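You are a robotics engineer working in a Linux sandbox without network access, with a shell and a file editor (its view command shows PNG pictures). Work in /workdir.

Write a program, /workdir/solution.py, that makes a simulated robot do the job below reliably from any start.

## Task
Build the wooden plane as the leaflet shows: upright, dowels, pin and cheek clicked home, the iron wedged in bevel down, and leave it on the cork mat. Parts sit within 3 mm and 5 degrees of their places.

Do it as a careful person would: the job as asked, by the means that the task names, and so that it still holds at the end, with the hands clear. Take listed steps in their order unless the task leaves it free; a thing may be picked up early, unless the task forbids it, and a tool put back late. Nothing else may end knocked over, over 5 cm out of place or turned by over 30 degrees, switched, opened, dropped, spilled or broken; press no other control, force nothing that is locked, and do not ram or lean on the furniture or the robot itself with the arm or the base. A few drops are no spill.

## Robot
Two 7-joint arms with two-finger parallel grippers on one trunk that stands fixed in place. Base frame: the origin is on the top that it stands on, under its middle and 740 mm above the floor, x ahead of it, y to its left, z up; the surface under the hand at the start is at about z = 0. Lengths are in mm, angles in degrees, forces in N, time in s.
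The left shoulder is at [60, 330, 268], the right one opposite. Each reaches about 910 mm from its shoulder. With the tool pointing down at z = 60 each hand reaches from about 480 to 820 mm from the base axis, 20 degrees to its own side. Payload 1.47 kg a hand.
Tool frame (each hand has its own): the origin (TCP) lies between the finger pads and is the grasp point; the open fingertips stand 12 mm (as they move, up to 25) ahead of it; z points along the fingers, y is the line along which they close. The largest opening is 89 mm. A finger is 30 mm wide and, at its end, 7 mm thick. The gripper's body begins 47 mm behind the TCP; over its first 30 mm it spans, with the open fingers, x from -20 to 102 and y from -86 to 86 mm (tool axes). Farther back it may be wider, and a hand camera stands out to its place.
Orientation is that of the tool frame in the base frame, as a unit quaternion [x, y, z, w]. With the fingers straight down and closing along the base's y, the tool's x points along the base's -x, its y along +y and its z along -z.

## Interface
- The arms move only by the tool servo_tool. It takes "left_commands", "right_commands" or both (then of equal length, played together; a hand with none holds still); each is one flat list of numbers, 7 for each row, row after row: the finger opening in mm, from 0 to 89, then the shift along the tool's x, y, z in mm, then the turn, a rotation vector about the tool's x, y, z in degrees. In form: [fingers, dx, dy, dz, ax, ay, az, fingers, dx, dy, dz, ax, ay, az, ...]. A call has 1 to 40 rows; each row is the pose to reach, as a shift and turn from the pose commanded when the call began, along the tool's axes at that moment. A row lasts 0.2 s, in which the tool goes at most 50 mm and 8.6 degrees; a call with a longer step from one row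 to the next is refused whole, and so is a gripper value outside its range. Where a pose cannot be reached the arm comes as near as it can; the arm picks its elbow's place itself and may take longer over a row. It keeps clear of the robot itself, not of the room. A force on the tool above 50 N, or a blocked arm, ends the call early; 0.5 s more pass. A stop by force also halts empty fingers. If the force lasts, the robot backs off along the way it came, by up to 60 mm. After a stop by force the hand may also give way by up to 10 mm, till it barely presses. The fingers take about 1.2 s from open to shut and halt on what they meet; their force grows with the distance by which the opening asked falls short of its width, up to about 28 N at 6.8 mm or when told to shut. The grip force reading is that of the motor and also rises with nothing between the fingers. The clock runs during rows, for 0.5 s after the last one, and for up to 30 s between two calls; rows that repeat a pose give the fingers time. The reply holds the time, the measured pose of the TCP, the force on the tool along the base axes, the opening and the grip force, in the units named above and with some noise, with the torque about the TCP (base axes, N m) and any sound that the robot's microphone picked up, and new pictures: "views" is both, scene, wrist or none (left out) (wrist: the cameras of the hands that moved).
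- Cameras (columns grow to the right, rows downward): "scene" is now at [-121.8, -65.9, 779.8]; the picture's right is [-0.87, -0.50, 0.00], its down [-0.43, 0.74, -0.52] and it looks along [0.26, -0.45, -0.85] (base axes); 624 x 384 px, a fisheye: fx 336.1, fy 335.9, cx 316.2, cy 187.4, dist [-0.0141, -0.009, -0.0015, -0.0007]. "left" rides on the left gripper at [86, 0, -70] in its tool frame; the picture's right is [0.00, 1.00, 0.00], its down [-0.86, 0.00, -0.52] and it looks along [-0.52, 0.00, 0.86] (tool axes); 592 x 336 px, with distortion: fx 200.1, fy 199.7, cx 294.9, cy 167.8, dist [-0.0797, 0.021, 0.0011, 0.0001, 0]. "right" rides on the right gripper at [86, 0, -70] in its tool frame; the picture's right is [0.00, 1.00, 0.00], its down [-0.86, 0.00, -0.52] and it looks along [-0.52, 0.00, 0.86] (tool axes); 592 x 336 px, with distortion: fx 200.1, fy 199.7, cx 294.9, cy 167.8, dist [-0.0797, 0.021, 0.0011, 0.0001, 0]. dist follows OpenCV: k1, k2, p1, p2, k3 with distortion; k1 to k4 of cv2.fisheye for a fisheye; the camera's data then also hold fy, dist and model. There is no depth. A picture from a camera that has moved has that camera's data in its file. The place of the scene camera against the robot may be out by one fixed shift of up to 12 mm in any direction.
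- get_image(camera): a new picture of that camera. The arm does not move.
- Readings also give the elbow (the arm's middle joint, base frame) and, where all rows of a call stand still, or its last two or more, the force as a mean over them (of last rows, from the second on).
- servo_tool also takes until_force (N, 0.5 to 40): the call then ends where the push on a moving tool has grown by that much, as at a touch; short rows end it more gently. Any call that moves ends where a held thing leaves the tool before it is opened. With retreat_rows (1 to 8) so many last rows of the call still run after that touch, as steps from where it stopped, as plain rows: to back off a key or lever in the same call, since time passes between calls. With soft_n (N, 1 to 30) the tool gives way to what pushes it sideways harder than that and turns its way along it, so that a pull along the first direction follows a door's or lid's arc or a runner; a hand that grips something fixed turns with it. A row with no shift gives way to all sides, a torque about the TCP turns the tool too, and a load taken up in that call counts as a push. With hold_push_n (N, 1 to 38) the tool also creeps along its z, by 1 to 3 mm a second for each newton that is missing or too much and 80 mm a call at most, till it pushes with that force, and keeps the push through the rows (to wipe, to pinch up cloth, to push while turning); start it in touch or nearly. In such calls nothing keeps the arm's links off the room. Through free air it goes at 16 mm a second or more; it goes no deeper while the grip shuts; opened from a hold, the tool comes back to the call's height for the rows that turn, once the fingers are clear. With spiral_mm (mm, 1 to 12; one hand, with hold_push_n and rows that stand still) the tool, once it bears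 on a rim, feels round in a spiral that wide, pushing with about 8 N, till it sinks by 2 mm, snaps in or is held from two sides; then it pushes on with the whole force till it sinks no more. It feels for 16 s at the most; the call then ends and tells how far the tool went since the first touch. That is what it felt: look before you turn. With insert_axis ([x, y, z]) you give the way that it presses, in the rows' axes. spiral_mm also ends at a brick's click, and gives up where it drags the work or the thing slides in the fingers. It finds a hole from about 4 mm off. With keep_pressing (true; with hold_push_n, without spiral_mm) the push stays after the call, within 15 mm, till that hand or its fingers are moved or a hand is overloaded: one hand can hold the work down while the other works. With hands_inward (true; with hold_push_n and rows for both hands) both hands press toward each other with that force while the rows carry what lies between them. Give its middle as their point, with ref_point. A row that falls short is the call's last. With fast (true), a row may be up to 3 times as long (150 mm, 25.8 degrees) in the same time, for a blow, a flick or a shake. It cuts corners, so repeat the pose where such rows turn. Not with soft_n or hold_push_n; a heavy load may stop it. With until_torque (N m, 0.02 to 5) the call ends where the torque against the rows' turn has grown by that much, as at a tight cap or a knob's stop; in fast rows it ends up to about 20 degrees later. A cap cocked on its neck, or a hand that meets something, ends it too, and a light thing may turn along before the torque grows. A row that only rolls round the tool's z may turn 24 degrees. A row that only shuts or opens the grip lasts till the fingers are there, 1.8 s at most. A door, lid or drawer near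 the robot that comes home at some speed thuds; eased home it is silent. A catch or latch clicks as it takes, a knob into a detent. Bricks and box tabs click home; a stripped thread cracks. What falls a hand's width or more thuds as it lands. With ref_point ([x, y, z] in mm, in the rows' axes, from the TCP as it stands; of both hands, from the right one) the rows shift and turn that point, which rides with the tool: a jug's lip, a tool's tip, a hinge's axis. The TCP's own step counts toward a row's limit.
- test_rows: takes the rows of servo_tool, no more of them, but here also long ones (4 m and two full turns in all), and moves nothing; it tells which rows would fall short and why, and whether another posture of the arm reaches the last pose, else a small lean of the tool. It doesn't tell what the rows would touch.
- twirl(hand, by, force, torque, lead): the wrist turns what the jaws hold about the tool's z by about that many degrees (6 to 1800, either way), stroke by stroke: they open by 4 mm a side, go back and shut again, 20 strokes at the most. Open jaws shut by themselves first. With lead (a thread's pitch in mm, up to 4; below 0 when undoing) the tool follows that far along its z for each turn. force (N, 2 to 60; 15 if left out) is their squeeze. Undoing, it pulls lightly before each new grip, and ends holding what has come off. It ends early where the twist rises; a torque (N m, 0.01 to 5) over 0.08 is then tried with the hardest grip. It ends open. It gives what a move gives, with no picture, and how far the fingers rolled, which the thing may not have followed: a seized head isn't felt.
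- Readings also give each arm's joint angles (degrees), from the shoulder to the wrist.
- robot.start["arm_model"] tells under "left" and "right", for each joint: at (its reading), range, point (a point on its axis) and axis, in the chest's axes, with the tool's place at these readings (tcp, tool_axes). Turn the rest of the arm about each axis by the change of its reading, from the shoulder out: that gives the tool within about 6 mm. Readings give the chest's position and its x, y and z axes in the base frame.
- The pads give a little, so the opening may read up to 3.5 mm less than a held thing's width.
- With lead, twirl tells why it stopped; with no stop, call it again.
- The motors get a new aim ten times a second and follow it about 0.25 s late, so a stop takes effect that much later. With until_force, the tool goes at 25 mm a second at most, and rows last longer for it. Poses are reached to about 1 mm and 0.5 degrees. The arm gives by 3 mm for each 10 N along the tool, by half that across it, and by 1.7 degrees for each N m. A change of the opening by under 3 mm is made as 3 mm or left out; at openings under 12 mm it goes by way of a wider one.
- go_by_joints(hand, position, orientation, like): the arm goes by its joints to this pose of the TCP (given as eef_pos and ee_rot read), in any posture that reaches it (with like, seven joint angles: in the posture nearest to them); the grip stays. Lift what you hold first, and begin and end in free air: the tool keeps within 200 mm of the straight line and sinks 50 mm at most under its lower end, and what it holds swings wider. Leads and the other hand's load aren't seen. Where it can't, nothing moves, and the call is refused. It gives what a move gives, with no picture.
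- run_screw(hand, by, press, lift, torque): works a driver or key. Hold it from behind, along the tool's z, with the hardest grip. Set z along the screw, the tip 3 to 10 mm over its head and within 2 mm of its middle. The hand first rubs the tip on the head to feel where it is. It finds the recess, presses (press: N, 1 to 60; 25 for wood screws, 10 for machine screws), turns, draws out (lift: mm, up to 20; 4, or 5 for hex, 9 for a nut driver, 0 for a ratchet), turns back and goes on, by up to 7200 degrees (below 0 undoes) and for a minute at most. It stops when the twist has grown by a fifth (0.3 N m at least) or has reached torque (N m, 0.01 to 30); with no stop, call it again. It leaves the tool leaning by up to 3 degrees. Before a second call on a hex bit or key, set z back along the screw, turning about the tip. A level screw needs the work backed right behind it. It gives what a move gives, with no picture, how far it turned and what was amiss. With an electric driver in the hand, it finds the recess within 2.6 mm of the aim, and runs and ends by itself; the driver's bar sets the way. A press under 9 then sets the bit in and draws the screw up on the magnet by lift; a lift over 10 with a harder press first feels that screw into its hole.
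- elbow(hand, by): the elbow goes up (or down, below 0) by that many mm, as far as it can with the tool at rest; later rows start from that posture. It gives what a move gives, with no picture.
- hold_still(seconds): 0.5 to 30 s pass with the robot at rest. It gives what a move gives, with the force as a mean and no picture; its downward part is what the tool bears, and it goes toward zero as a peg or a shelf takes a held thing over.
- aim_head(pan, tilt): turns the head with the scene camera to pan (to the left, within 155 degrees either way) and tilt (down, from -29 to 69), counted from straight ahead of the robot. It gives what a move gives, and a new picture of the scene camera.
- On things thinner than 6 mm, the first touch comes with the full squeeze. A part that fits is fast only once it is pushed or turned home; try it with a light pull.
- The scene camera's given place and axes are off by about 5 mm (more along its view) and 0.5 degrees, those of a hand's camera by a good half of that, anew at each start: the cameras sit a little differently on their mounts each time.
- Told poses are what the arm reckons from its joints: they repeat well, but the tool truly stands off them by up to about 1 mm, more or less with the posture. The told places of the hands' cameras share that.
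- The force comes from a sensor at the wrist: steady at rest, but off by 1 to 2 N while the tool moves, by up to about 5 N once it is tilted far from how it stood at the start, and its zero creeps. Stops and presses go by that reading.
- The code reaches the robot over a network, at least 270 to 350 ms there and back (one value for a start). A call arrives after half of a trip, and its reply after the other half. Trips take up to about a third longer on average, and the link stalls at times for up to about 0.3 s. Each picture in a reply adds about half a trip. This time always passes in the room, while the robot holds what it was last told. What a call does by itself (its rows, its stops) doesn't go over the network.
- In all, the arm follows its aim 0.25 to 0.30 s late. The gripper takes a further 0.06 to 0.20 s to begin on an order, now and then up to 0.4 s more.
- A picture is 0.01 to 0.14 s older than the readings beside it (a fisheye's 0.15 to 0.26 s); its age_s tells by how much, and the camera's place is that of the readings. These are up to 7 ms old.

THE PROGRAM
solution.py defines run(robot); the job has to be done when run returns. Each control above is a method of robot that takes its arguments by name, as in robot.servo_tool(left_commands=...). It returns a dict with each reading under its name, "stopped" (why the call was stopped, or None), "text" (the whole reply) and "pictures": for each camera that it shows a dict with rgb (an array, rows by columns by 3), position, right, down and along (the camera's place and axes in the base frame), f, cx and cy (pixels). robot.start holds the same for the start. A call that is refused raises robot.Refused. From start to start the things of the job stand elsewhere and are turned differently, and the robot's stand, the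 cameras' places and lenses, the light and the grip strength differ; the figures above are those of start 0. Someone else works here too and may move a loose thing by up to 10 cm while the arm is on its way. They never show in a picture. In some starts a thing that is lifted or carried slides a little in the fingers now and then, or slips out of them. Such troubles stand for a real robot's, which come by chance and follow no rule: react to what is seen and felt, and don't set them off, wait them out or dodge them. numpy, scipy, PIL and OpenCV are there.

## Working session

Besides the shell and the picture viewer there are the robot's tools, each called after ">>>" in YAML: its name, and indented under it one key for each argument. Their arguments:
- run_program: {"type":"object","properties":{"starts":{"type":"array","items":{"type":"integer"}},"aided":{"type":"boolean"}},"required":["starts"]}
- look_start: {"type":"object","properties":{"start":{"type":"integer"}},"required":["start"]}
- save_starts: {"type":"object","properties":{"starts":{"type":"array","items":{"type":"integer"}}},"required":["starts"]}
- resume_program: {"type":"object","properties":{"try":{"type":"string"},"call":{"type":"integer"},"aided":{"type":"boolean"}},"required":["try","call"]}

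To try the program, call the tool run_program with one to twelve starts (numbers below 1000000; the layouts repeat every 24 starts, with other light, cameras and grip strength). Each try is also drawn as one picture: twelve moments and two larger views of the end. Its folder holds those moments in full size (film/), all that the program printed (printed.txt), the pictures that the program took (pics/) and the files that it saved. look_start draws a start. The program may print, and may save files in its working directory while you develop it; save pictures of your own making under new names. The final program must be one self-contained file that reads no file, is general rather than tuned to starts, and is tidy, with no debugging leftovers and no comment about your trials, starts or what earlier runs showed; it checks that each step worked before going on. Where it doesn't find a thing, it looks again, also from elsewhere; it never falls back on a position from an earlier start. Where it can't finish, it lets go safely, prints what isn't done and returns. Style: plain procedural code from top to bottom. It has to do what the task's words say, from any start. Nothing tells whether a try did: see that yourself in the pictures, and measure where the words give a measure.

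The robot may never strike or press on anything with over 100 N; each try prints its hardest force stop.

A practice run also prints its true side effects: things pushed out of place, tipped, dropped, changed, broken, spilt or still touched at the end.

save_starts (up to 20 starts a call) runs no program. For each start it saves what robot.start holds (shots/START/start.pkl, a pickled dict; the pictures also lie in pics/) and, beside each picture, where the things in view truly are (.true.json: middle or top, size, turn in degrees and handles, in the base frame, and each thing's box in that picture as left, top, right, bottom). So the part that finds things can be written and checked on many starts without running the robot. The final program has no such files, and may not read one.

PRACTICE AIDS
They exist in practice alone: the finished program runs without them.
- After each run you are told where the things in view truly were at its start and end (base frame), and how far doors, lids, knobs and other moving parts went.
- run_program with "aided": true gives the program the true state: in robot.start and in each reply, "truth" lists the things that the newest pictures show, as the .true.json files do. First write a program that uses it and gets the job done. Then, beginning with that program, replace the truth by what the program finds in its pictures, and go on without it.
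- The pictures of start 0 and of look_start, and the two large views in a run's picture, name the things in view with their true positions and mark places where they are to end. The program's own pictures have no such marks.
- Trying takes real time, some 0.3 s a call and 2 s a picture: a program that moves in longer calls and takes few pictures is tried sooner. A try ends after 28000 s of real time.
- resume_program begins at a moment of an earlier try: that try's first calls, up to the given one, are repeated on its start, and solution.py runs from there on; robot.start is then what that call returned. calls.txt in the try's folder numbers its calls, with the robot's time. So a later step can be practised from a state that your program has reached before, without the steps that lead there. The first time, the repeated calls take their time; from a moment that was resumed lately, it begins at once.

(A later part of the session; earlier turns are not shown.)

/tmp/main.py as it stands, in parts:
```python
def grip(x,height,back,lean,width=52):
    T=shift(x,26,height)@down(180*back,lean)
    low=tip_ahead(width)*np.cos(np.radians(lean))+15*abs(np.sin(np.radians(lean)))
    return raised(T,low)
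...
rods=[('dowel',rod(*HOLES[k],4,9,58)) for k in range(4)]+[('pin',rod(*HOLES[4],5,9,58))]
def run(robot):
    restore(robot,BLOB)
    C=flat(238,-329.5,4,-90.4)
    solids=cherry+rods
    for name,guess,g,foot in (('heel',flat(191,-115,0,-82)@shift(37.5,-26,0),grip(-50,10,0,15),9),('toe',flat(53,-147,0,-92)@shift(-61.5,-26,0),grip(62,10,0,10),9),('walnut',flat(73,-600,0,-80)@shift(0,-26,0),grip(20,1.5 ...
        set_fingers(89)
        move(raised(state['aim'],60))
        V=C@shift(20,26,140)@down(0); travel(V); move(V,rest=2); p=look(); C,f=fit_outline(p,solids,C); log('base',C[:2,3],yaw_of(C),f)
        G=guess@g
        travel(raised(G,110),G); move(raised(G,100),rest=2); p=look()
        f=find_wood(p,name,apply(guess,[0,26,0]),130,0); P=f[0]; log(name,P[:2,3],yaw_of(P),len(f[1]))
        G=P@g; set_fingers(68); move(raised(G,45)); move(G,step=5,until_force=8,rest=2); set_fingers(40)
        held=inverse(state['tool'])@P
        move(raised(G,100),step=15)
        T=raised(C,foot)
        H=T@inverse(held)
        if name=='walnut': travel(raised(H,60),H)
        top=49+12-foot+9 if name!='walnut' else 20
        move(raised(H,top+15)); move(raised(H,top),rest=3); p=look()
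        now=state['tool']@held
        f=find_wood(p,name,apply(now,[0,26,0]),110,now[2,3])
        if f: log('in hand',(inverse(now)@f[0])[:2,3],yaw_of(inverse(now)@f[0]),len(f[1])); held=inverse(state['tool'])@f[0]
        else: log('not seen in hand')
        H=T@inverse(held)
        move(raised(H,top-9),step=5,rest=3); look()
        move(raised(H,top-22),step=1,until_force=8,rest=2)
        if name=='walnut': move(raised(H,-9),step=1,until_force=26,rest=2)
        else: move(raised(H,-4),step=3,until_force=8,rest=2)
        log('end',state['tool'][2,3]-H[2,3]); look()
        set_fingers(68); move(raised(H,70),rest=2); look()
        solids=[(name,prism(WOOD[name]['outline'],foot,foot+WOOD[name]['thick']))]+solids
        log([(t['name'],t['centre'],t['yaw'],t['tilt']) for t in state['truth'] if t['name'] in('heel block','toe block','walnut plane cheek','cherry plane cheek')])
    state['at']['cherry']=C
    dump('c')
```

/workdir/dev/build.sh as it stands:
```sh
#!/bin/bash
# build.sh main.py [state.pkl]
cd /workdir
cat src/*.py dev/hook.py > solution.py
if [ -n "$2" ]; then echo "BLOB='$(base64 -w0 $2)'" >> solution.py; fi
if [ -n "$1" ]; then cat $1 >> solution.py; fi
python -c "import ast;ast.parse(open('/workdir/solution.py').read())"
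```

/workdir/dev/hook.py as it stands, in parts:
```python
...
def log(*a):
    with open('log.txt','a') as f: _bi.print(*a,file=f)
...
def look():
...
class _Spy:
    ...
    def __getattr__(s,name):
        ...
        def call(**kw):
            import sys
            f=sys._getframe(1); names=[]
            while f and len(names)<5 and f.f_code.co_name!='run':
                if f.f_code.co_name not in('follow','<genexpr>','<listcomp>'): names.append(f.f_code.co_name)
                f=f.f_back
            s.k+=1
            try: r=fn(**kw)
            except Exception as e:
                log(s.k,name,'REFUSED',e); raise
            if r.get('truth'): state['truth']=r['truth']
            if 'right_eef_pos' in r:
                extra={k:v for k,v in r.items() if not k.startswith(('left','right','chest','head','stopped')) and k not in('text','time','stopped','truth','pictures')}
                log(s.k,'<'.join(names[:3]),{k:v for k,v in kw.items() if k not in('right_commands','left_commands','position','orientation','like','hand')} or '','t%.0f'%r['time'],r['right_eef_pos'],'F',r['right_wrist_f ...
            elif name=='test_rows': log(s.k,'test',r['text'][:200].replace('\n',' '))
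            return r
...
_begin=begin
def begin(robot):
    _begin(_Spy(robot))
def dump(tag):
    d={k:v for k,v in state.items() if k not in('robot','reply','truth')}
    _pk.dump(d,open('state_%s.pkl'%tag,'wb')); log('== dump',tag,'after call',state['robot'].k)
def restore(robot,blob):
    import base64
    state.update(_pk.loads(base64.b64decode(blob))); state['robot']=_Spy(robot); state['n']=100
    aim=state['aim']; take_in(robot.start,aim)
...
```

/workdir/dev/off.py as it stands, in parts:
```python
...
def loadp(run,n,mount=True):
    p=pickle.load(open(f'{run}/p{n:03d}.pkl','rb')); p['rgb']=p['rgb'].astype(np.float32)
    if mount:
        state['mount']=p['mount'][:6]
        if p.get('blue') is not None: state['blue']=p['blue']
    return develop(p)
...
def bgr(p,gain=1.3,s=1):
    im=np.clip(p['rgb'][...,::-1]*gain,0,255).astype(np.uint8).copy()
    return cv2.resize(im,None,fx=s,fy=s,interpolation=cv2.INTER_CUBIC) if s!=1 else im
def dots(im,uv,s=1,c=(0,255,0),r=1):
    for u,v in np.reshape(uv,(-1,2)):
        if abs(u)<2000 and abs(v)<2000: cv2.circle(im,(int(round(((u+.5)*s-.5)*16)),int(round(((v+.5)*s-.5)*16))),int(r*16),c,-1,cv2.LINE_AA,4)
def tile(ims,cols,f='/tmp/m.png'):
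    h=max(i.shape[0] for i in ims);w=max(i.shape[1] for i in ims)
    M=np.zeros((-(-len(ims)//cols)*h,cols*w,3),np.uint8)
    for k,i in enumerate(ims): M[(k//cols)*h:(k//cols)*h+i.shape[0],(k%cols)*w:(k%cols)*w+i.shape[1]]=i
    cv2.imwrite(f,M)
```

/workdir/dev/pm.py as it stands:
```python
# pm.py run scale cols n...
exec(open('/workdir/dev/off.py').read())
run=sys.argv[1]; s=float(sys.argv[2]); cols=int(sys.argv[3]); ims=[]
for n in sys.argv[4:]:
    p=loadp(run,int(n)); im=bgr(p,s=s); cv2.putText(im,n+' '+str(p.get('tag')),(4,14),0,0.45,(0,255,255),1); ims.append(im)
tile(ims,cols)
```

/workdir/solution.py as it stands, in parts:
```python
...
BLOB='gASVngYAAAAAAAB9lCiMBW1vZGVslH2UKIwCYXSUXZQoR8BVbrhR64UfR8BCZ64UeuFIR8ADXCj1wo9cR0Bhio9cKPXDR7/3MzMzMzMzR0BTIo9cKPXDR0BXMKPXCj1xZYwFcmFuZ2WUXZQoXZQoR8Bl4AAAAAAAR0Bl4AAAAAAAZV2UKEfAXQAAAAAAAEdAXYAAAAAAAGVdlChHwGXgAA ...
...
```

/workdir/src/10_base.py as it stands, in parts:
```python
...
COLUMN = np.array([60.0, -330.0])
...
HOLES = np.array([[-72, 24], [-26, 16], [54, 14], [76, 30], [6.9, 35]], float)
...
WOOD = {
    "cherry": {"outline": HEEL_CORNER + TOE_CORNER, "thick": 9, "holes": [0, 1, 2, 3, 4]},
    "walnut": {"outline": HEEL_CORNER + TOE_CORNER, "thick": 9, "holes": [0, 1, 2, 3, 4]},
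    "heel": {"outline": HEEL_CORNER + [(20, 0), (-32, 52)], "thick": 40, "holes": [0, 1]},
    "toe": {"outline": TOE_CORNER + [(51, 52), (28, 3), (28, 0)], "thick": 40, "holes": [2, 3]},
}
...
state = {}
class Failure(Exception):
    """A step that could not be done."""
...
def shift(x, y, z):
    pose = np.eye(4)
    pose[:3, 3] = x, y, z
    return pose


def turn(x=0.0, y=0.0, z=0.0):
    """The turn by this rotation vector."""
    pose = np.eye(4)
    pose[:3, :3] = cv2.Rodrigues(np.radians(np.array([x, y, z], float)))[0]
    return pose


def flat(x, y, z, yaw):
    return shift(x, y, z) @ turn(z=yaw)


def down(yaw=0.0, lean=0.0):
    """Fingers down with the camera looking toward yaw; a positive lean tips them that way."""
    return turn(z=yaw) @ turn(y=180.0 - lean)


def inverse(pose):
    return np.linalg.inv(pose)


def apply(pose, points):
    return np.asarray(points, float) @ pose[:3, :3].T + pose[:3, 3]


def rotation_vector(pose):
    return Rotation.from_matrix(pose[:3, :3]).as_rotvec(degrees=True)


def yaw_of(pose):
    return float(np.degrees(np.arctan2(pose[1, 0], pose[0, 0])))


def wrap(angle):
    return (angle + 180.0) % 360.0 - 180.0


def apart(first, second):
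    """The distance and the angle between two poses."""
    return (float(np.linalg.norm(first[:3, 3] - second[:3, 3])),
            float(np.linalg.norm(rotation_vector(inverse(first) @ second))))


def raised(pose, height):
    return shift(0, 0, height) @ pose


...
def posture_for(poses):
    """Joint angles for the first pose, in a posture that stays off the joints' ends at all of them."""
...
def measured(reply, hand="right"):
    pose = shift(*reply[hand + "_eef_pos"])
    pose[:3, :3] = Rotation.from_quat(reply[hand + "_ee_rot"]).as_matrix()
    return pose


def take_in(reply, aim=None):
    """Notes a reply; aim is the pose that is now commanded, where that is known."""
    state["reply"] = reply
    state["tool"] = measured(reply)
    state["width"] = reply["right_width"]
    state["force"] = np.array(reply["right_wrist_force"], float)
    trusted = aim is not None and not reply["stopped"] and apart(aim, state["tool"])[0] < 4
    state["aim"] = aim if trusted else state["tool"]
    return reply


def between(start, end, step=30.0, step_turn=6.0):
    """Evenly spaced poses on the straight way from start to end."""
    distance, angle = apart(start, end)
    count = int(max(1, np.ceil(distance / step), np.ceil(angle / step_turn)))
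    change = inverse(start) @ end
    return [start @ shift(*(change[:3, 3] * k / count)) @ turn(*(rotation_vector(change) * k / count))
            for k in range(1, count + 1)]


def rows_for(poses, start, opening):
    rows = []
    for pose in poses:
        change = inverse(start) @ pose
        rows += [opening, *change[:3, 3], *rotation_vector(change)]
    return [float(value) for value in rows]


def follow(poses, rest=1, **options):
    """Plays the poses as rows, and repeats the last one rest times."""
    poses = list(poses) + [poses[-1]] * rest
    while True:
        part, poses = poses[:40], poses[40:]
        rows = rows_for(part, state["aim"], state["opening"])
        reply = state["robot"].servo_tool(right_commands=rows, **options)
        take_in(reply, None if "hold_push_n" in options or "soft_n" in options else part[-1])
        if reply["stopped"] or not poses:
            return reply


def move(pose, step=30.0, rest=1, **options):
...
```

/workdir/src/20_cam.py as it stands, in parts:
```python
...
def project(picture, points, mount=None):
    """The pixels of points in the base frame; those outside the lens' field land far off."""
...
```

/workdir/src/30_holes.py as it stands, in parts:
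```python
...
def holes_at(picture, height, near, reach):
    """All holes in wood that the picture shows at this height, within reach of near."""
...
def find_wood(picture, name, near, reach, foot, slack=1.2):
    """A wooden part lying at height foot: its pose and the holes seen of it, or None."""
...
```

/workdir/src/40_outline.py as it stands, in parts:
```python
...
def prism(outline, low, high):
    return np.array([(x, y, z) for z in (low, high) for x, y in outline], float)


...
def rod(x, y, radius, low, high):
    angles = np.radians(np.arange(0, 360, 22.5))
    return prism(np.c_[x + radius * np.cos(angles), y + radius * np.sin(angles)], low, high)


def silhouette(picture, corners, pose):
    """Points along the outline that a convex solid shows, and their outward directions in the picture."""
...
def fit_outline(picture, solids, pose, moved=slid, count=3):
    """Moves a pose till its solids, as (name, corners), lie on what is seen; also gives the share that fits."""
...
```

```bash
cd /workdir && grep -v -e look runs/015_start2/log.txt | cut -c1-230; python dev/pm.py runs/015_start2 1 3 102 103 105 108 109 111 113 114 115 116 117 118
```

```text
1 set_fingers  t276 [267.6, -339.0, 125.0] F [-0.3, -0.3, 0.0] w 88.8 q -6 -51 21 173 1 58 -83  
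2 move  t278 [267.6, -338.1, 184.9] F [-0.3, -0.4, -0.1] w 88.8 q -7 -57 18 165 0 71 -86  
3 travel  t280 [263.4, -350.2, 143.8] F [-0.4, -0.5, 0.2] w 88.8 q -24 -58 20 171 19 65 -111  
4 move  t281 [263.6, -350.1, 143.8] F [-0.3, -0.5, 0.1] w 88.8 q -24 -58 20 171 19 65 -111  
base [ 237.92 -328.67] -90.4597618588277 0.723175965665236
6 travel  t285 [189.0, -102.4, 145.1] F [-0.2, -0.4, -0.1] w 88.8 q 64 -24 2 153 -7 63 -27  
7 move  t287 [188.6, -102.7, 134.9] F [-0.2, -0.3, 0.1] w 88.8 q 64 -23 2 154 -8 61 -26  
heel [ 169.2 -156.6] -82.39290857441293 2
9 set_fingers  t289 [188.6, -102.6, 135.0] F [-0.3, -0.3, 0.2] w 68.0 q 64 -23 2 154 -8 61 -26  
10 move  t291 [188.2, -104.1, 80.0] F [-0.1, -0.4, 0.1] w 68.0 q 63 -15 2 158 -9 49 -24  
11 move {'until_force': 8} t294 [188.3, -103.7, 35.0] F [-0.2, -0.4, 0.3] w 68.0 q 62 -6 3 160 -12 39 -22  
12 set_fingers  t296 [188.4, -103.6, 35.1] F [-0.1, -0.3, 0.5] w 52.1 q 62 -6 3 160 -12 39 -22  
13 move  t298 [188.4, -103.9, 134.8] F [-0.2, -0.3, -1.2] w 52.1 q 63 -23 3 154 -7 62 -27  
14 move  t301 [264.7, -279.2, 124.1] F [-0.2, -0.2, -1.0] w 52.1 q 41 -43 -16 169 -26 64 -44  
15 move  t303 [264.2, -278.6, 108.8] F [-0.2, -0.5, -1.2] w 52.1 q 41 -41 -16 170 -27 60 -44  
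in hand [ 1.41 -0.44] 0.4675990777824472 2
17 move  t305 [265.1, -277.6, 100.0] F [-0.2, -0.5, -1.2] w 52.1 q 41 -39 -17 171 -28 57 -43  
19 move {'until_force': 8} t308 [265.9, -277.5, 97.1] F [-0.6, -0.7, 0.6] w 52.1 q 41 -38 -17 171 -28 57 -43 stopped in row 7 : the force on the tool changed by as much as was ask 
20 move {'until_force': 8} t309 [266.3, -277.3, 97.0] F [-0.3, -0.2, 0.6] w 52.1 q 41 -38 -17 171 -28 56 -43 stopped in row 3 : the force on the tool changed by as much as was ask 
end 49.19320047312414
22 set_fingers  t312 [264.8, -277.6, 96.8] F [0.0, -0.5, -0.1] w 67.5 q 41 -38 -17 171 -28 57 -43  
23 move  t313 [264.3, -277.7, 117.3] F [-0.2, -0.4, 0.0] w 67.5 q 41 -42 -15 169 -26 62 -44  
[('cherry plane cheek', [264.0, -328.0, 9.0], -90.0, 0), ('heel block', [344.0, -299.0, 20.0], -93.0, 180), ('toe block', [53.0, -147.0, 20.0], -92.0, 0), ('walnut plane cheek', [73.0, -600.0, 5.0], -80.0, 0)]
25 set_fingers  t316 [264.4, -278.0, 118.1] F [-0.1, -0.3, -0.1] w 88.5 q 41 -42 -15 169 -26 63 -44  
26 move  t317 [264.3, -277.7, 177.6] F [-0.3, -0.4, -0.1] w 88.5 q 42 -48 -12 162 -22 75 -47  
27 travel  t320 [263.9, -348.7, 144.0] F [-0.1, -0.2, 0.2] w 88.5 q -24 -58 21 171 19 66 -111  
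28 move  t322 [263.9, -348.6, 144.0] F [-0.1, -0.2, 0.0] w 88.5 q -24 -58 21 171 19 65 -111  
base [ 237.16 -327.85] -89.4894682014925 0.5686619718309859
30 travel  t325 [53.1, -147.7, 143.5] F [-0.1, -0.3, 0.1] w 88.5 q 51 -60 38 166 30 80 -26  
31 move  t327 [53.3, -147.7, 134.2] F [-0.3, -0.3, 0.1] w 88.5 q 51 -59 40 167 31 78 -26  
toe [ 26.82 -85.97] -91.052010796147 2
33 set_fingers  t329 [53.3, -147.7, 134.2] F [-0.3, -0.3, 0.1] w 67.5 q 51 -59 40 167 31 78 -26  
34 move  t331 [51.8, -149.2, 79.3] F [-0.2, -0.4, 0.3] w 67.5 q 57 -48 43 173 34 62 -22  
35 move {'until_force': 8} t334 [51.5, -148.6, 33.8] F [-0.1, -0.2, 0.4] w 67.5 q 66 -29 35 176 27 41 -14  
36 set_fingers  t336 [51.6, -148.5, 33.9] F [0.1, -0.2, 0.7] w 52.1 q 66 -29 35 176 27 41 -14  
37 move  t339 [51.5, -148.9, 134.2] F [-0.2, -0.3, -0.6] w 52.1 q 67 -52 26 168 19 72 -14  
38 move  t341 [159.0, -270.7, 128.3] F [-0.1, 0.1, -0.7] w 52.1 q 56 -83 -11 181 -17 90 -32  
39 move  t342 [159.1, -270.6, 128.1] F [-0.3, -0.3, -0.6] w 52.1 q 56 -83 -11 181 -17 90 -32  
in hand [ 2.26 -2.48] 1.5513059595290395 2
41 move  t344 [159.1, -270.6, 128.1] F [-0.1, -0.2, -0.7] w 52.1 q 56 -83 -11 181 -17 90 -32  
43 move {'until_force': 8} t346 [159.1, -270.6, 128.1] F [-0.2, -0.3, -0.6] w 52.1 q 56 -83 -11 181 -17 90 -32  
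44 move {'until_force': 8} t347 [159.1, -270.6, 128.1] F [-0.2, -0.4, -0.6] w 52.1 q 56 -83 -11 181 -17 90 -32  
45 servo_tool REFUSED row 1 steps farther than a row can; nothing movedTraceback (most recent call last):
  File "/workdir/dev/pm.py", line 5, in <module>
    p=loadp(run,int(n)); im=bgr(p,s=s); cv2.putText(im,n+' '+str(p.get('tag')),(4,14),0,0.45,(0,255,255),1); ims.append(im)
  File "<string>", line 6, in loadp
FileNotFoundError: [Errno 2] No such file or directory: 'runs/015_start2/p111.pkl'
```

View /tmp/m.png

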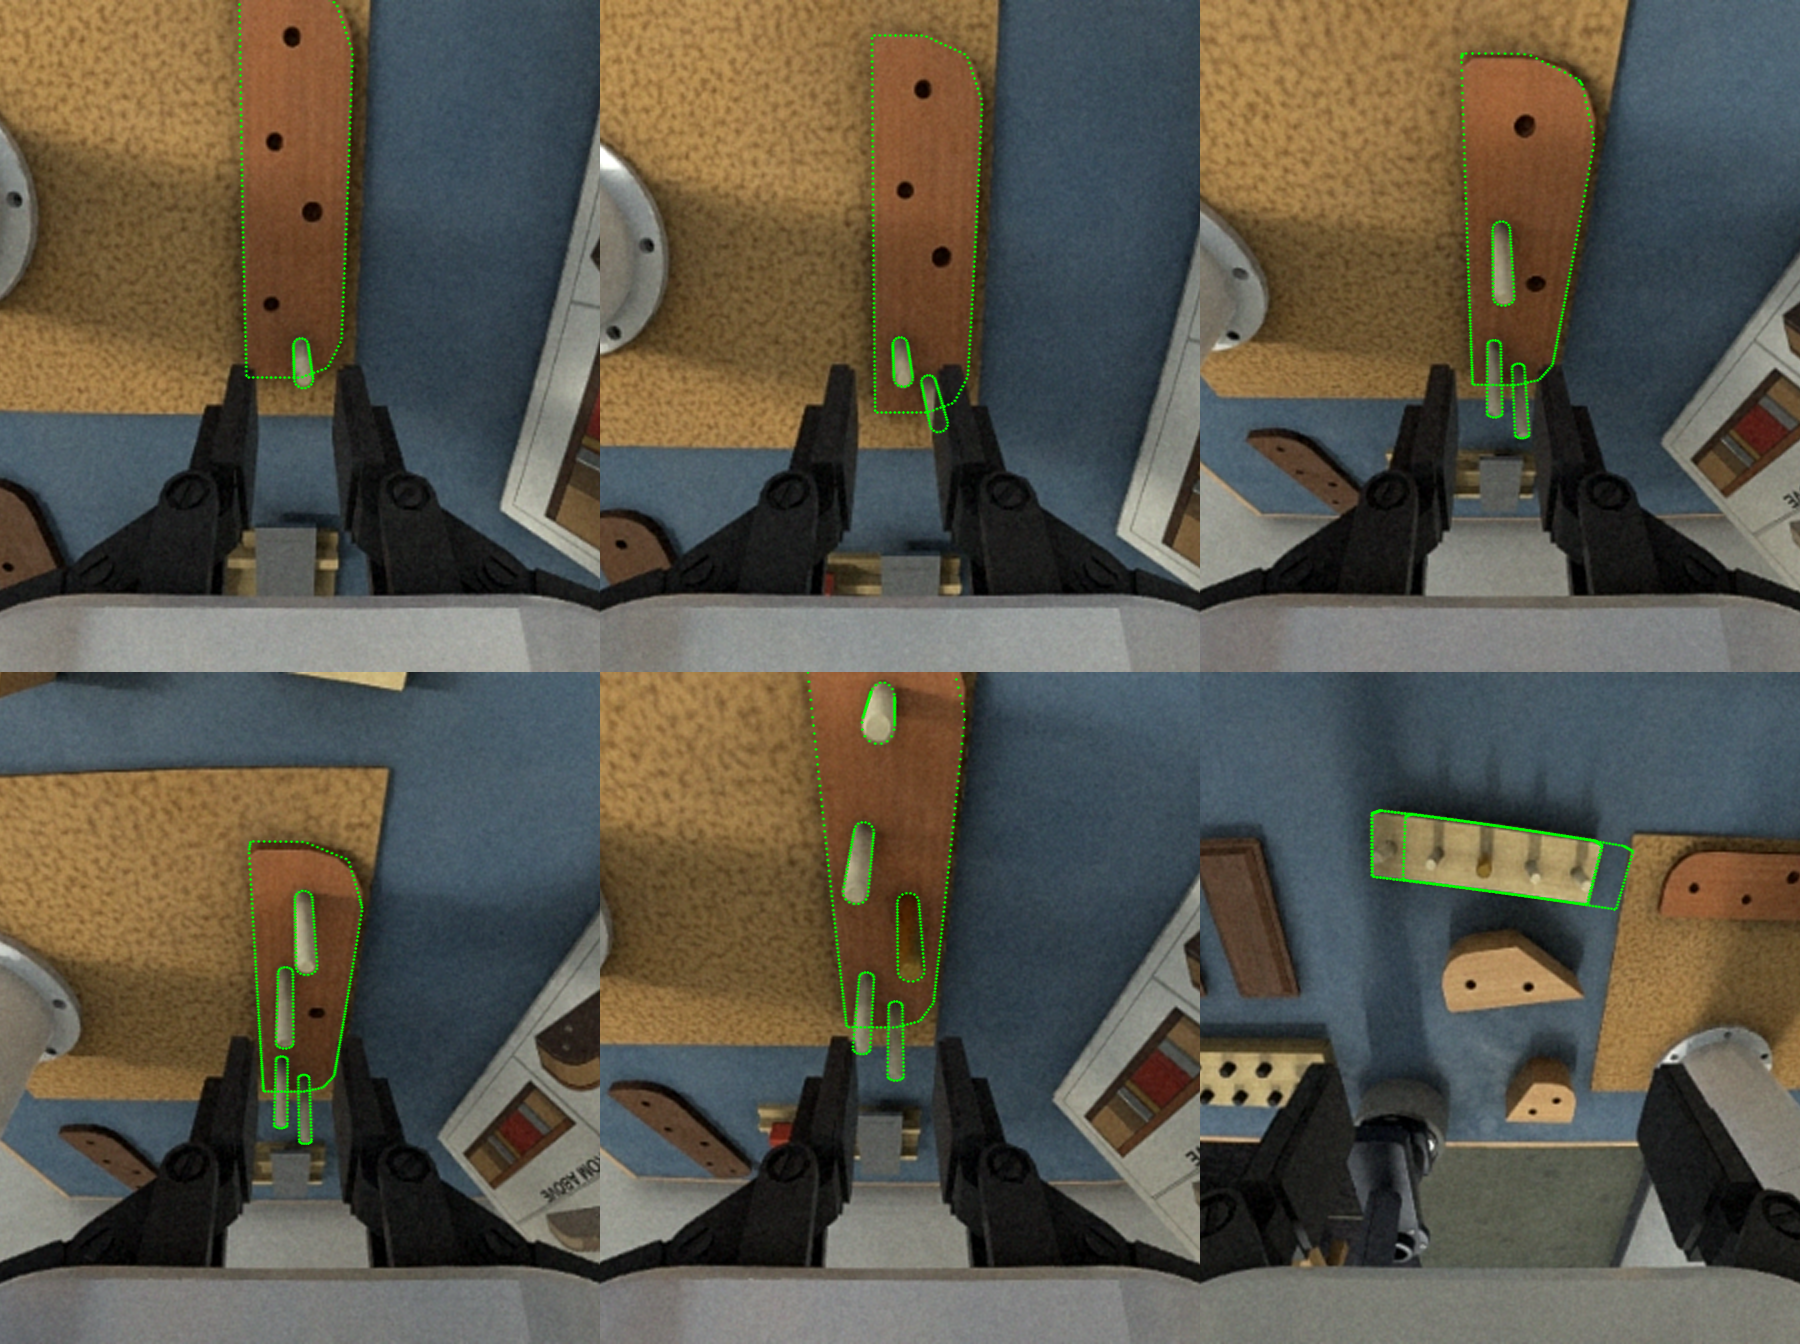

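```bash
cd /workdir && cat > /tmp/t.py <<'E'
exec(open('/workdir/dev/off.py').read())
run='runs/015_start2'
ims=[]
P=flat(169.2,-156.6,0,-82.39)
def draw(p,solids,pose,im,s=2,c=(0,255,0)):
    for n,v in solids:
        pts,nr=silhouette(p,v,pose); dots(im,project(p,apply(pose,pts)),s,c,0.8)
cherry=[('cherry',prism(WOOD['cherry']['outline'],0,9))]
rods=[('dowel',rod(*HOLES[k],4,9,58)) for k in range(4)]+[('pin',rod(*HOLES[4],5,9,58))]
for n in (101,102,103,104,105):
    p=loadp(run,n); im=bgr(p,s=2)
    print(n,p['tool'][:3,3],[(t['name'],t['centre'],t['yaw'],t['tilt']) for t in p['truth'] if t['name'] in('heel block','cherry plane cheek','plane dowel')])
    if n!=102:
        a,f=fit_outline(p,cherry+rods,flat(238,-329,4,-90.4)); print('  base',a[:2,3],yaw_of(a),f,apply(a,np.c_[HOLES[:2],[0,0]])[:,:2].ravel()); draw(p,rods,a,im)
    if n>1:
      z=40 if n==102 else p['tool'][2,3]-35.1+40
      if n>101: print('  holes',z,holes_at(p,z,p['tool'][:2,3],60).ravel())
    ims.append(im[:,250:950])
tile(ims,3)
E
python /tmp/t.py
```

```text
101 [ 263.6 -350.1  143.8] [('cherry plane cheek', [265.0, -329.0, 9.0], -90.0, 0), ('heel block', [191.0, -115.0, 20.0], -82.0, 0), ('plane dowel', [263.0, -257.0, 35.0], -90.0, 0), ('plane dowel', [255.0, -303.0, 35.0], -90.0, 0), ('plane dowel', [252.0, -383.0, 35.0], -91.0, 0), ('plane dowel', [268.0, -405.0, 35.0], -91.0, 0)]
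  base [ 237.92 -328.67] -90.46176435145831 0.7188841201716738 [ 262.5  -256.86  254.13 -302.8 ]
102 [ 188.6 -102.7  134.9] [('cherry plane cheek', [265.0, -329.0, 9.0], -90.0, 0), ('heel block', [191.0, -115.0, 20.0], -82.0, 0), ('plane dowel', [263.0, -257.0, 35.0], -90.0, 0), ('plane dowel', [255.0, -303.0, 35.0], -90.0, 0), ('plane dowel', [252.0, -383.0, 35.0], -91.0, 0), ('plane dowel', [268.0, -405.0, 35.0], -91.0, 0)]
  holes 40 [ 181.61 -128.67   40.    183.45  -82.09   40.  ]
103 [ 264.2 -278.6  108.8] [('cherry plane cheek', [265.0, -329.0, 9.0], -90.0, 0), ('heel block', [265.0, -291.0, 94.0], -90.0, 0), ('plane dowel', [263.0, -257.0, 35.0], -90.0, 0), ('plane dowel', [255.0, -303.0, 35.0], -90.0, 0), ('plane dowel', [252.0, -383.0, 35.0], -91.0, 0), ('plane dowel', [268.0, -405.0, 35.0], -91.0, 0)]
  base [ 238.53 -330.27] -89.75128307567644 0.11392405063291139 [ 262.22 -258.16  254.42 -304.2 ]
  holes 113.69999999999999 [ 253.19 -304.91  113.7   261.19 -258.31  113.7 ]
104 [ 265.1 -277.6  100. ] [('cherry plane cheek', [265.0, -329.0, 9.0], -90.0, 0), ('heel block', [265.0, -290.0, 85.0], -91.0, 0), ('plane dowel', [263.0, -257.0, 35.0], -90.0, 0), ('plane dowel', [255.0, -303.0, 35.0], -90.0, 0), ('plane dowel', [252.0, -383.0, 35.0], -91.0, 0), ('plane dowel', [268.0, -405.0, 35.0], -91.0, 0)]
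  base [ 238.76 -330.36] -89.5845883929698 0.09071729957805907 [ 262.24 -258.18  254.57 -304.24]
  holes 104.9 [ 253.94 -303.46  104.9   262.19 -256.96  104.9 ]
105 [ 266.3 -277.3   97. ] [('cherry plane cheek', [265.0, -329.0, 9.0], -91.0, 0), ('heel block', [267.0, -289.0, 82.0], -91.0, 0), ('plane dowel', [263.0, -257.0, 35.0], -90.0, 0), ('plane dowel', [255.0, -303.0, 35.0], -90.0, 0), ('plane dowel', [252.0, -383.0, 35.0], -91.0, 0), ('plane dowel', [268.0, -405.0, 35.0], -91.0, 0)]
  base [ 243.57 -334.13] -85.75915809516107 0.08016877637130802 [ 262.18 -260.55  257.6  -307.02]
  holes 101.9 [ 255.06 -302.79  101.9   263.34 -256.53  101.9 ]
```

View /tmp/m.png

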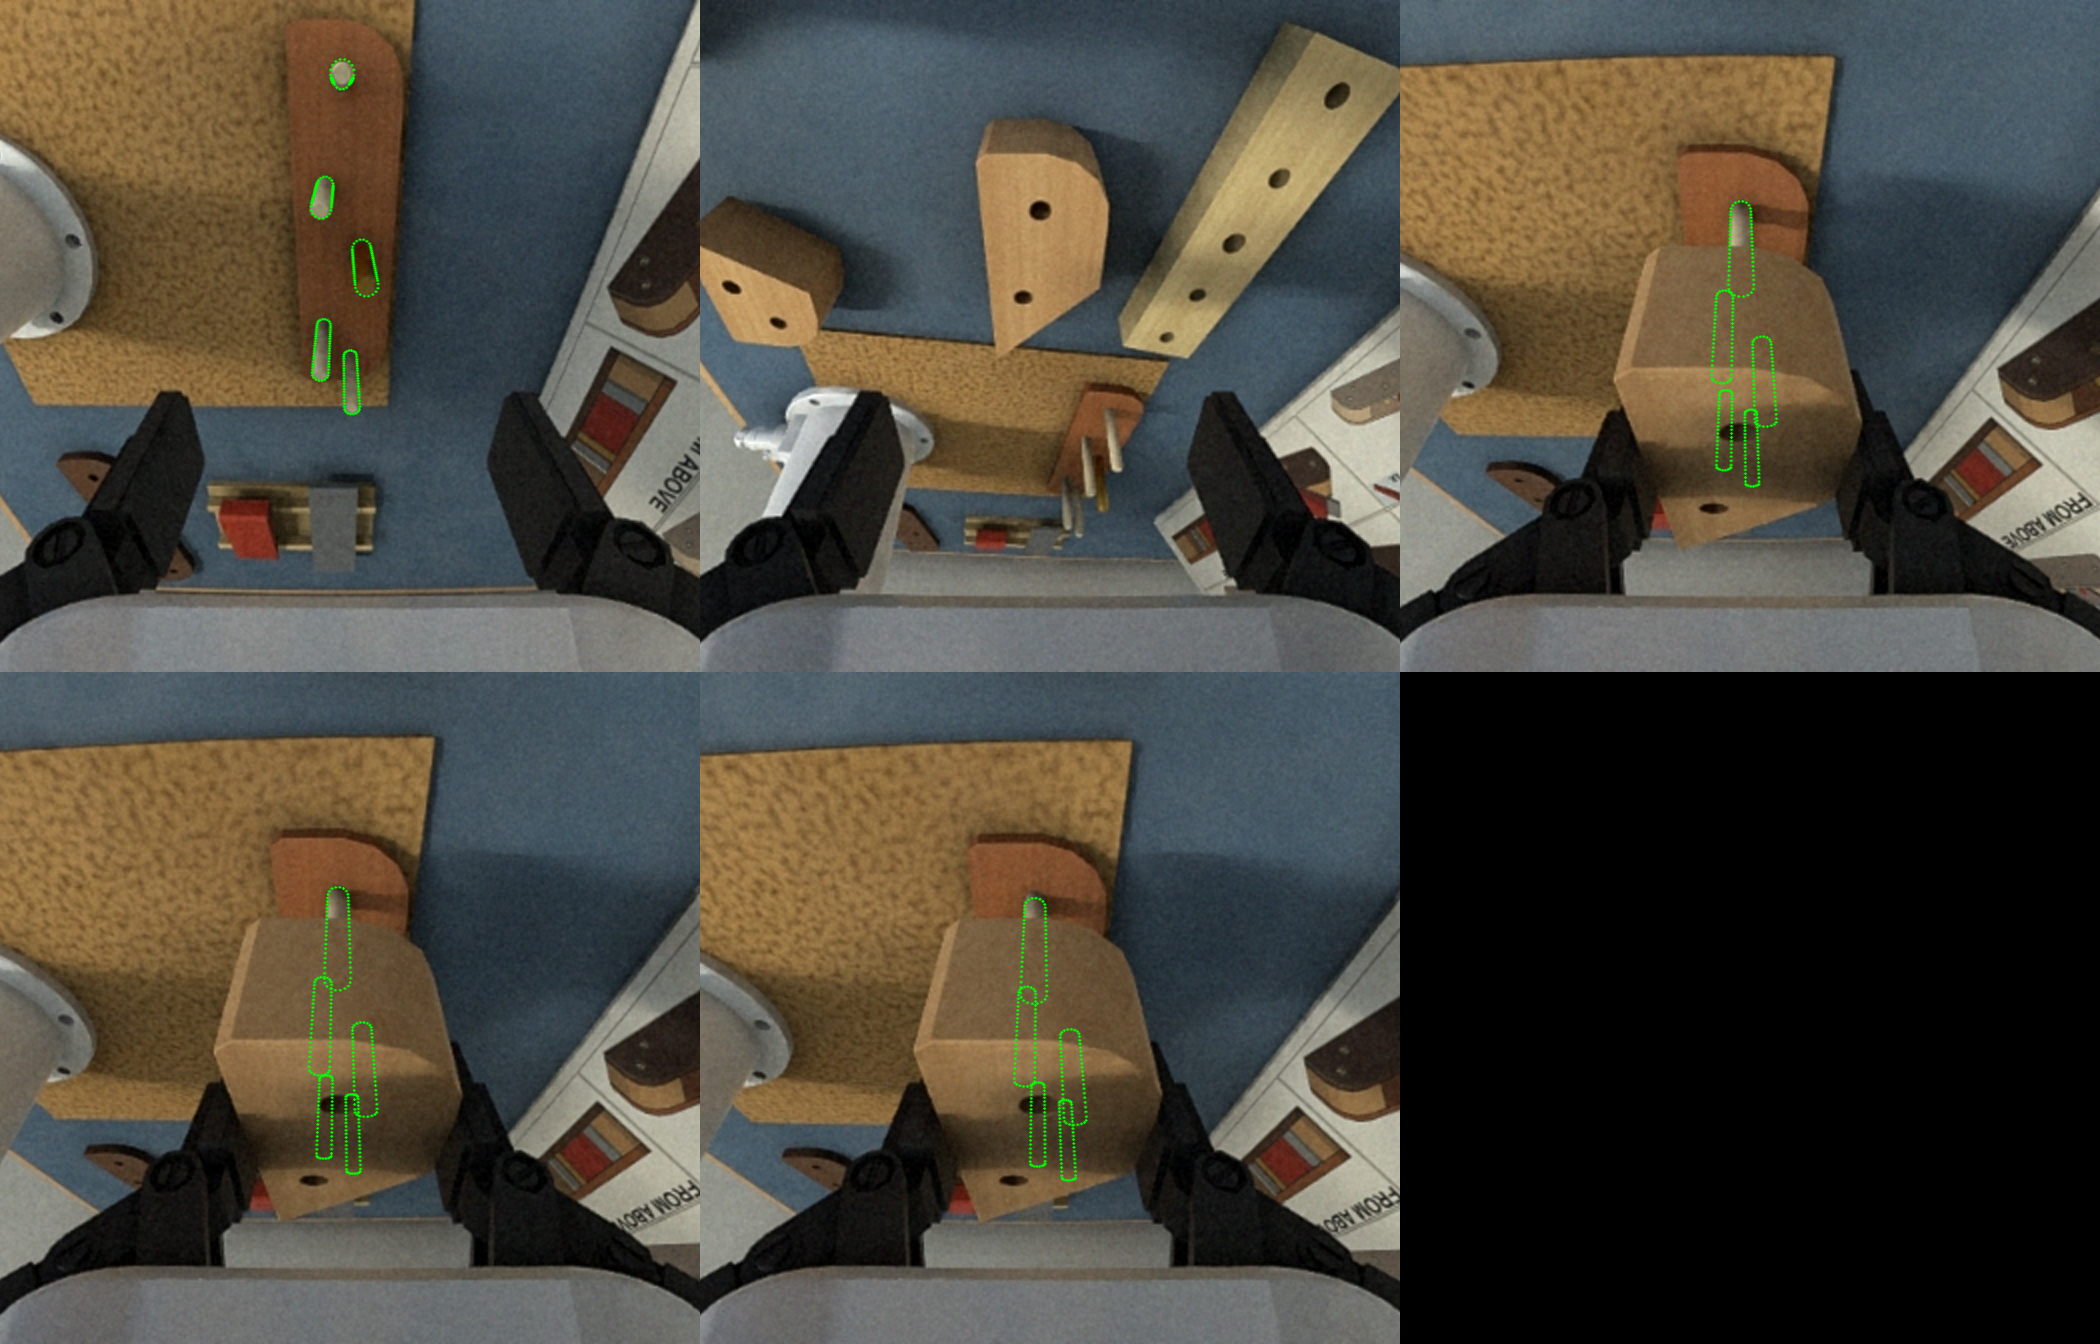

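```bash
cd /workdir && python - <<'E'
s=open('src/10_base.py').read()
a=s.index('def take_in(');b=s.index('def begin(')
s=s[:a]+'''def take_in(reply, aim=None):
    """Notes a reply; aim is the pose that is now commanded, if that is not the measured one."""
    state["reply"] = reply
    state["tool"] = measured(reply)
    state["aim"] = state["tool"] if aim is None else aim
    state["width"] = reply["right_width"]
    return reply


def between(start, end, step=30.0, step_turn=6.0):
    """Evenly spaced poses on the straight way from start to end."""
    distance, angle = apart(start, end)
    count = int(max(1, np.ceil(distance / step), np.ceil(angle / step_turn)))
    change = inverse(start) @ end
    return [start @ shift(*(change[:3, 3] * k / count)) @ turn(*(rotation_vector(change) * k / count))
            for k in range(1, count + 1)]


def around(start, end):
    """Poses on a way that curves round the arm's column and keeps the camera from passing it."""
    ends = []
    for pose in (start, end):
        x, y = pose[:2, 3] - COLUMN
        bearing, yaw = np.degrees(np.arctan2(y, x)), np.degrees(np.arctan2(-pose[0, 1], pose[1, 1]))
        tilt = rotation_vector(inverse(down(yaw)) @ pose)
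        ends.append(np.array([np.hypot(x, y), bearing, pose[2, 3], wrap(yaw - bearing - 180), *tilt]))
    poses = [start]
    for k in range(1, 61):
        radius, bearing, height, yaw, *tilt = ends[0] + (ends[1] - ends[0]) * k / 60
        pose = flat(*COLUMN, height, bearing) @ shift(radius, 0, 0) @ down(yaw + 180) @ turn(*tilt)
        distance, angle = apart(poses[-1], pose)
        if distance > 20 or angle > 4 or k == 60:
            poses += between(poses[-1], pose, 45, 8)
    return poses[1:]


def rows_for(poses, start, opening):
    rows = []
    for pose in poses:
        change = inverse(start) @ pose
        rows += [opening, *change[:3, 3], *rotation_vector(change)]
    return [float(value) for value in rows]


def follow(poses, rest=1, **options):
    """Plays the poses as rows, and repeats the last one rest times."""
    poses = list(poses) + [poses[-1]] * rest
    while True:
        start, part, poses = state["aim"], poses[:40], poses[40:]
        reply = take_in(state["robot"].servo_tool(right_commands=rows_for(part, start, state["opening"]), **options))
        if "row's line" in (reply["stopped"] or ""):
            line = [pose for a, b in zip([start] + part, part) for pose in between(a, b, 0.25)]
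            state["aim"] = min(line, key=lambda pose: np.linalg.norm(pose[:3, 3] - state["tool"][:3, 3]))
        elif not reply["stopped"] and "hold_push_n" not in options:
            state["aim"] = part[-1]
        if reply["stopped"] or not poses:
            return reply


def glide(poses, slack=1.0):
    """Follows poses through free air, and takes out what is left of the miss at the last one."""
    for _ in range(3):
        reply = follow(poses, rest=2)
        distance, angle = apart(poses[-1], state["tool"])
        if reply["stopped"] or distance > 8:
            state["aim"] = state["tool"]
            raise Failure(reply["stopped"] or "the arm fell short of a pose")
        if distance < slack and angle < slack:
            return
        state["aim"], poses = state["tool"], poses[-1:]


def move(pose, step=30.0, slack=1.0):
    glide(between(state["aim"], pose, step), slack)


def feel(pose, force, step=3.0):
    """Goes straight toward a pose till the push on the tool has grown by force."""
    return follow(between(state["aim"], pose, step, step), rest=2, until_force=force)


def set_fingers(opening):
    state["opening"] = opening
    return follow([state["aim"]], rest=2)


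def travel(pose, *later):
    """Goes by the joints to a pose, in a posture that suits the later poses too."""
    like = posture_for([pose, *later])
    if like is None:
        raise Failure("a pose is out of the arm's reach")
    try:
        take_in(state["robot"].go_by_joints(
            hand="right", position=[float(v) for v in pose[:3, 3]],
            orientation=[float(v) for v in Rotation.from_matrix(pose[:3, :3]).as_quat()],
            like=[float(v) for v in like]))
    except state["robot"].Refused:
        glide(around(state["aim"], pose))
    move(pose)


def in_reach(*poses):
    reply = state["robot"].test_rows(right_commands=rows_for(poses, state["aim"], state["opening"]))
    return "fall short" not in reply["text"]


'''+s[b:]
open('src/10_base.py','w').write(s)
s=open('dev/hook.py').read()
s=s.replace("f.f_code.co_name not in('follow','<genexpr>','<listcomp>')","f.f_code.co_name not in('follow','glide','<genexpr>','<listcomp>')")
open('dev/hook.py','w').write(s)
s=open('/tmp/main.py').read()
a=s.index('def run(')
s=s[:a]+'''def run(robot):
    restore(robot,BLOB)
    state['aim']=state['tool']
    C=flat(238,-329.5,4,-90.4)
    solids=cherry+rods
    for name,guess,g,foot in (('heel',flat(191,-115,0,-82)@shift(37.5,-26,0),grip(-50,22,0,10),9),('toe',flat(53,-147,0,-92)@shift(-61.5,-26,0),grip(62,22,0,10),9),('walnut',flat(73,-600,0,-80)@shift(0,-26,0),grip(20,1.5,1,20),49)):
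        set_fingers(89)
        move(raised(state['aim'],60))
        V=raised(C,foot+100)@g; travel(V); p=look(); C,f=fit_outline(p,solids,C); log('base',C[:2,3],yaw_of(C),f)
        G=guess@g
        travel(raised(G,110),G); p=look()
        f=find_wood(p,name,apply(guess,[0,26,0]),130,0); P=f[0]; log(name,P[:2,3],yaw_of(P),len(f[1]))
        G=P@g; set_fingers(68); move(raised(G,30)); feel(G,8,5); 
        held=inverse(state['tool'])@P@shift(0,0,0); log('offset',held[:3,3]-inverse(g)[:3,3])
        set_fingers(40); look()
        held=inverse(g)@shift(*((inverse(g)@inverse(held))[:3,3]*0)); held=inverse(shift((inverse(P)@state['tool'])[0,3]-g[0,3],0,0)@g)
        move(raised(G,80),step=15)
        T=raised(C,foot)
        H=T@inverse(held)
        top=58-foot
        glide(around(state['aim'],raised(H,top+20))); move(raised(H,top+3),slack=0.5); p=look()
        feel(raised(H,top-8),6,1)
        if state['tool'][2,3]-H[2,3]>top-4:
            follow([state['aim']]*5,hold_push_n=10,spiral_mm=3)
            H[:2,3]=state['tool'][:2,3]
        if name=='walnut': feel(raised(H,-11),30,1)
        else: feel(raised(H,-4),8,3)
        log('end',state['tool'][2,3]-H[2,3]); look()
        set_fingers(68); move(raised(H,70)); look()
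        solids=[(name,prism(WOOD[name]['outline'],foot,foot+WOOD[name]['thick']))]+solids
        log([(t['name'],t['centre'],t['yaw'],t['tilt']) for t in state['truth'] if t['name'] in('heel block','toe block','walnut plane cheek','cherry plane cheek')])
    state['at']['cherry']=C
    dump('c')
'''
open('/tmp/main.py','w').write(s)
E
dev/build.sh /tmp/main.py runs/014_start2/state_b.pkl
```

```text
(no output)
```

>>> resume_program:
  try: "014_start2"
  call: 138
  aided: true

```text
start 2: the program crashed; ended at 390 s after 65 calls; force stops 1, the hardest at 50 N; side effects: none; picture: runs/016_start2/film.png
truly, at the start (base frame, mm): cork mat top [165.0, -330.0, 4.0], turned -90.0 degrees; cherry plane cheek middle [210.0, -329.0, 9.0], turned -94.0 degrees; heel block middle [191.0, -115.0, 20.0], turned -82.0 degrees; toe block middle [53.0, -147.0, 20.0], turned -92.0 degrees; thick plane iron middle [255.0, -586.0, 18.0], turned -90.0 degrees; plane wedge middle [185.0, -586.0, 21.0], turned -90.0 degrees; plane dowel middle [288.0, -26.0, 36.0], turned -97.0 degrees; plane dowel middle [284.0, -59.0, 36.0], turned -97.0 degrees; plane dowel middle [275.0, -127.0, 36.0], turned -97.0 degrees; plane dowel middle [270.0, -160.0, 36.0], turned -97.0 degrees; brass cross pin middle [279.0, -93.0, 36.0], turned -97.0 degrees; walnut plane cheek middle [73.0, -600.0, 5.0], turned -80.0 degrees; ribbed rest middle [220.0, -586.0, 8.0], turned -90.0 degrees; dowel block middle [279.0, -93.0, 12.0], turned -97.0 degrees; wooden plane leaflet middle [508.0, -321.0, 133.0], turned -94.0 degrees; raised panel middle [225.0, 108.0, 9.0], turned -90.0 degrees
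truly, at the end (base frame, mm): cork mat top [165.0, -330.0, 4.0], turned -90.0 degrees; cherry plane cheek middle [264.0, -329.0, 9.0], turned -91.0 degrees; heel block middle [265.0, -291.0, 33.0], turned -90.0 degrees; toe block middle [264.0, -390.0, 33.0], turned -90.0 degrees; thick plane iron middle [255.0, -586.0, 18.0], turned -90.0 degrees; plane wedge middle [185.0, -586.0, 21.0], turned -90.0 degrees; plane dowel middle [263.0, -257.0, 35.0], turned -90.0 degrees; plane dowel middle [255.0, -303.0, 35.0], turned -90.0 degrees; plane dowel middle [252.0, -383.0, 35.0], turned -91.0 degrees; plane dowel middle [268.0, -405.0, 35.0], turned -91.0 degrees; brass cross pin middle [273.0, -336.0, 35.0], turned -90.0 degrees; walnut plane cheek middle [73.0, -600.0, 5.0], turned -80.0 degrees; ribbed rest middle [220.0, -586.0, 8.0], turned -90.0 degrees; panelled door leaflet middle [479.0, 420.0, 133.0], turned -90.0 degrees; raised panel middle [225.0, 200.0, 9.0], turned -90.0 degrees; raised panel middle [225.0, 108.0, 9.0], turned -90.0 degrees
Traceback (most recent call last):
  File "solution.py", line 627, in run
    G=P@g; set_fingers(68); move(raised(G,30)); feel(G,8,5);
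                            ~~~~^^^^^^^^^^^^^^
  File "solution.py", line 234, in move
    glide(between(state["aim"], pose, step), slack)
    ~~~~~^^^^^^^^^^^^^^^^^^^^^^^^^^^^^^^^^^^^^^^^^^
  File "solution.py", line 227, in glide
    raise Failure(reply["stopped"] or "the arm fell short of a pose")
<run_path>.Failure: stopped in row 3 (right hand): the force on the tool passed its limit at 50 N (the readings are from after the stop); the commanded pose is now the measured one
```

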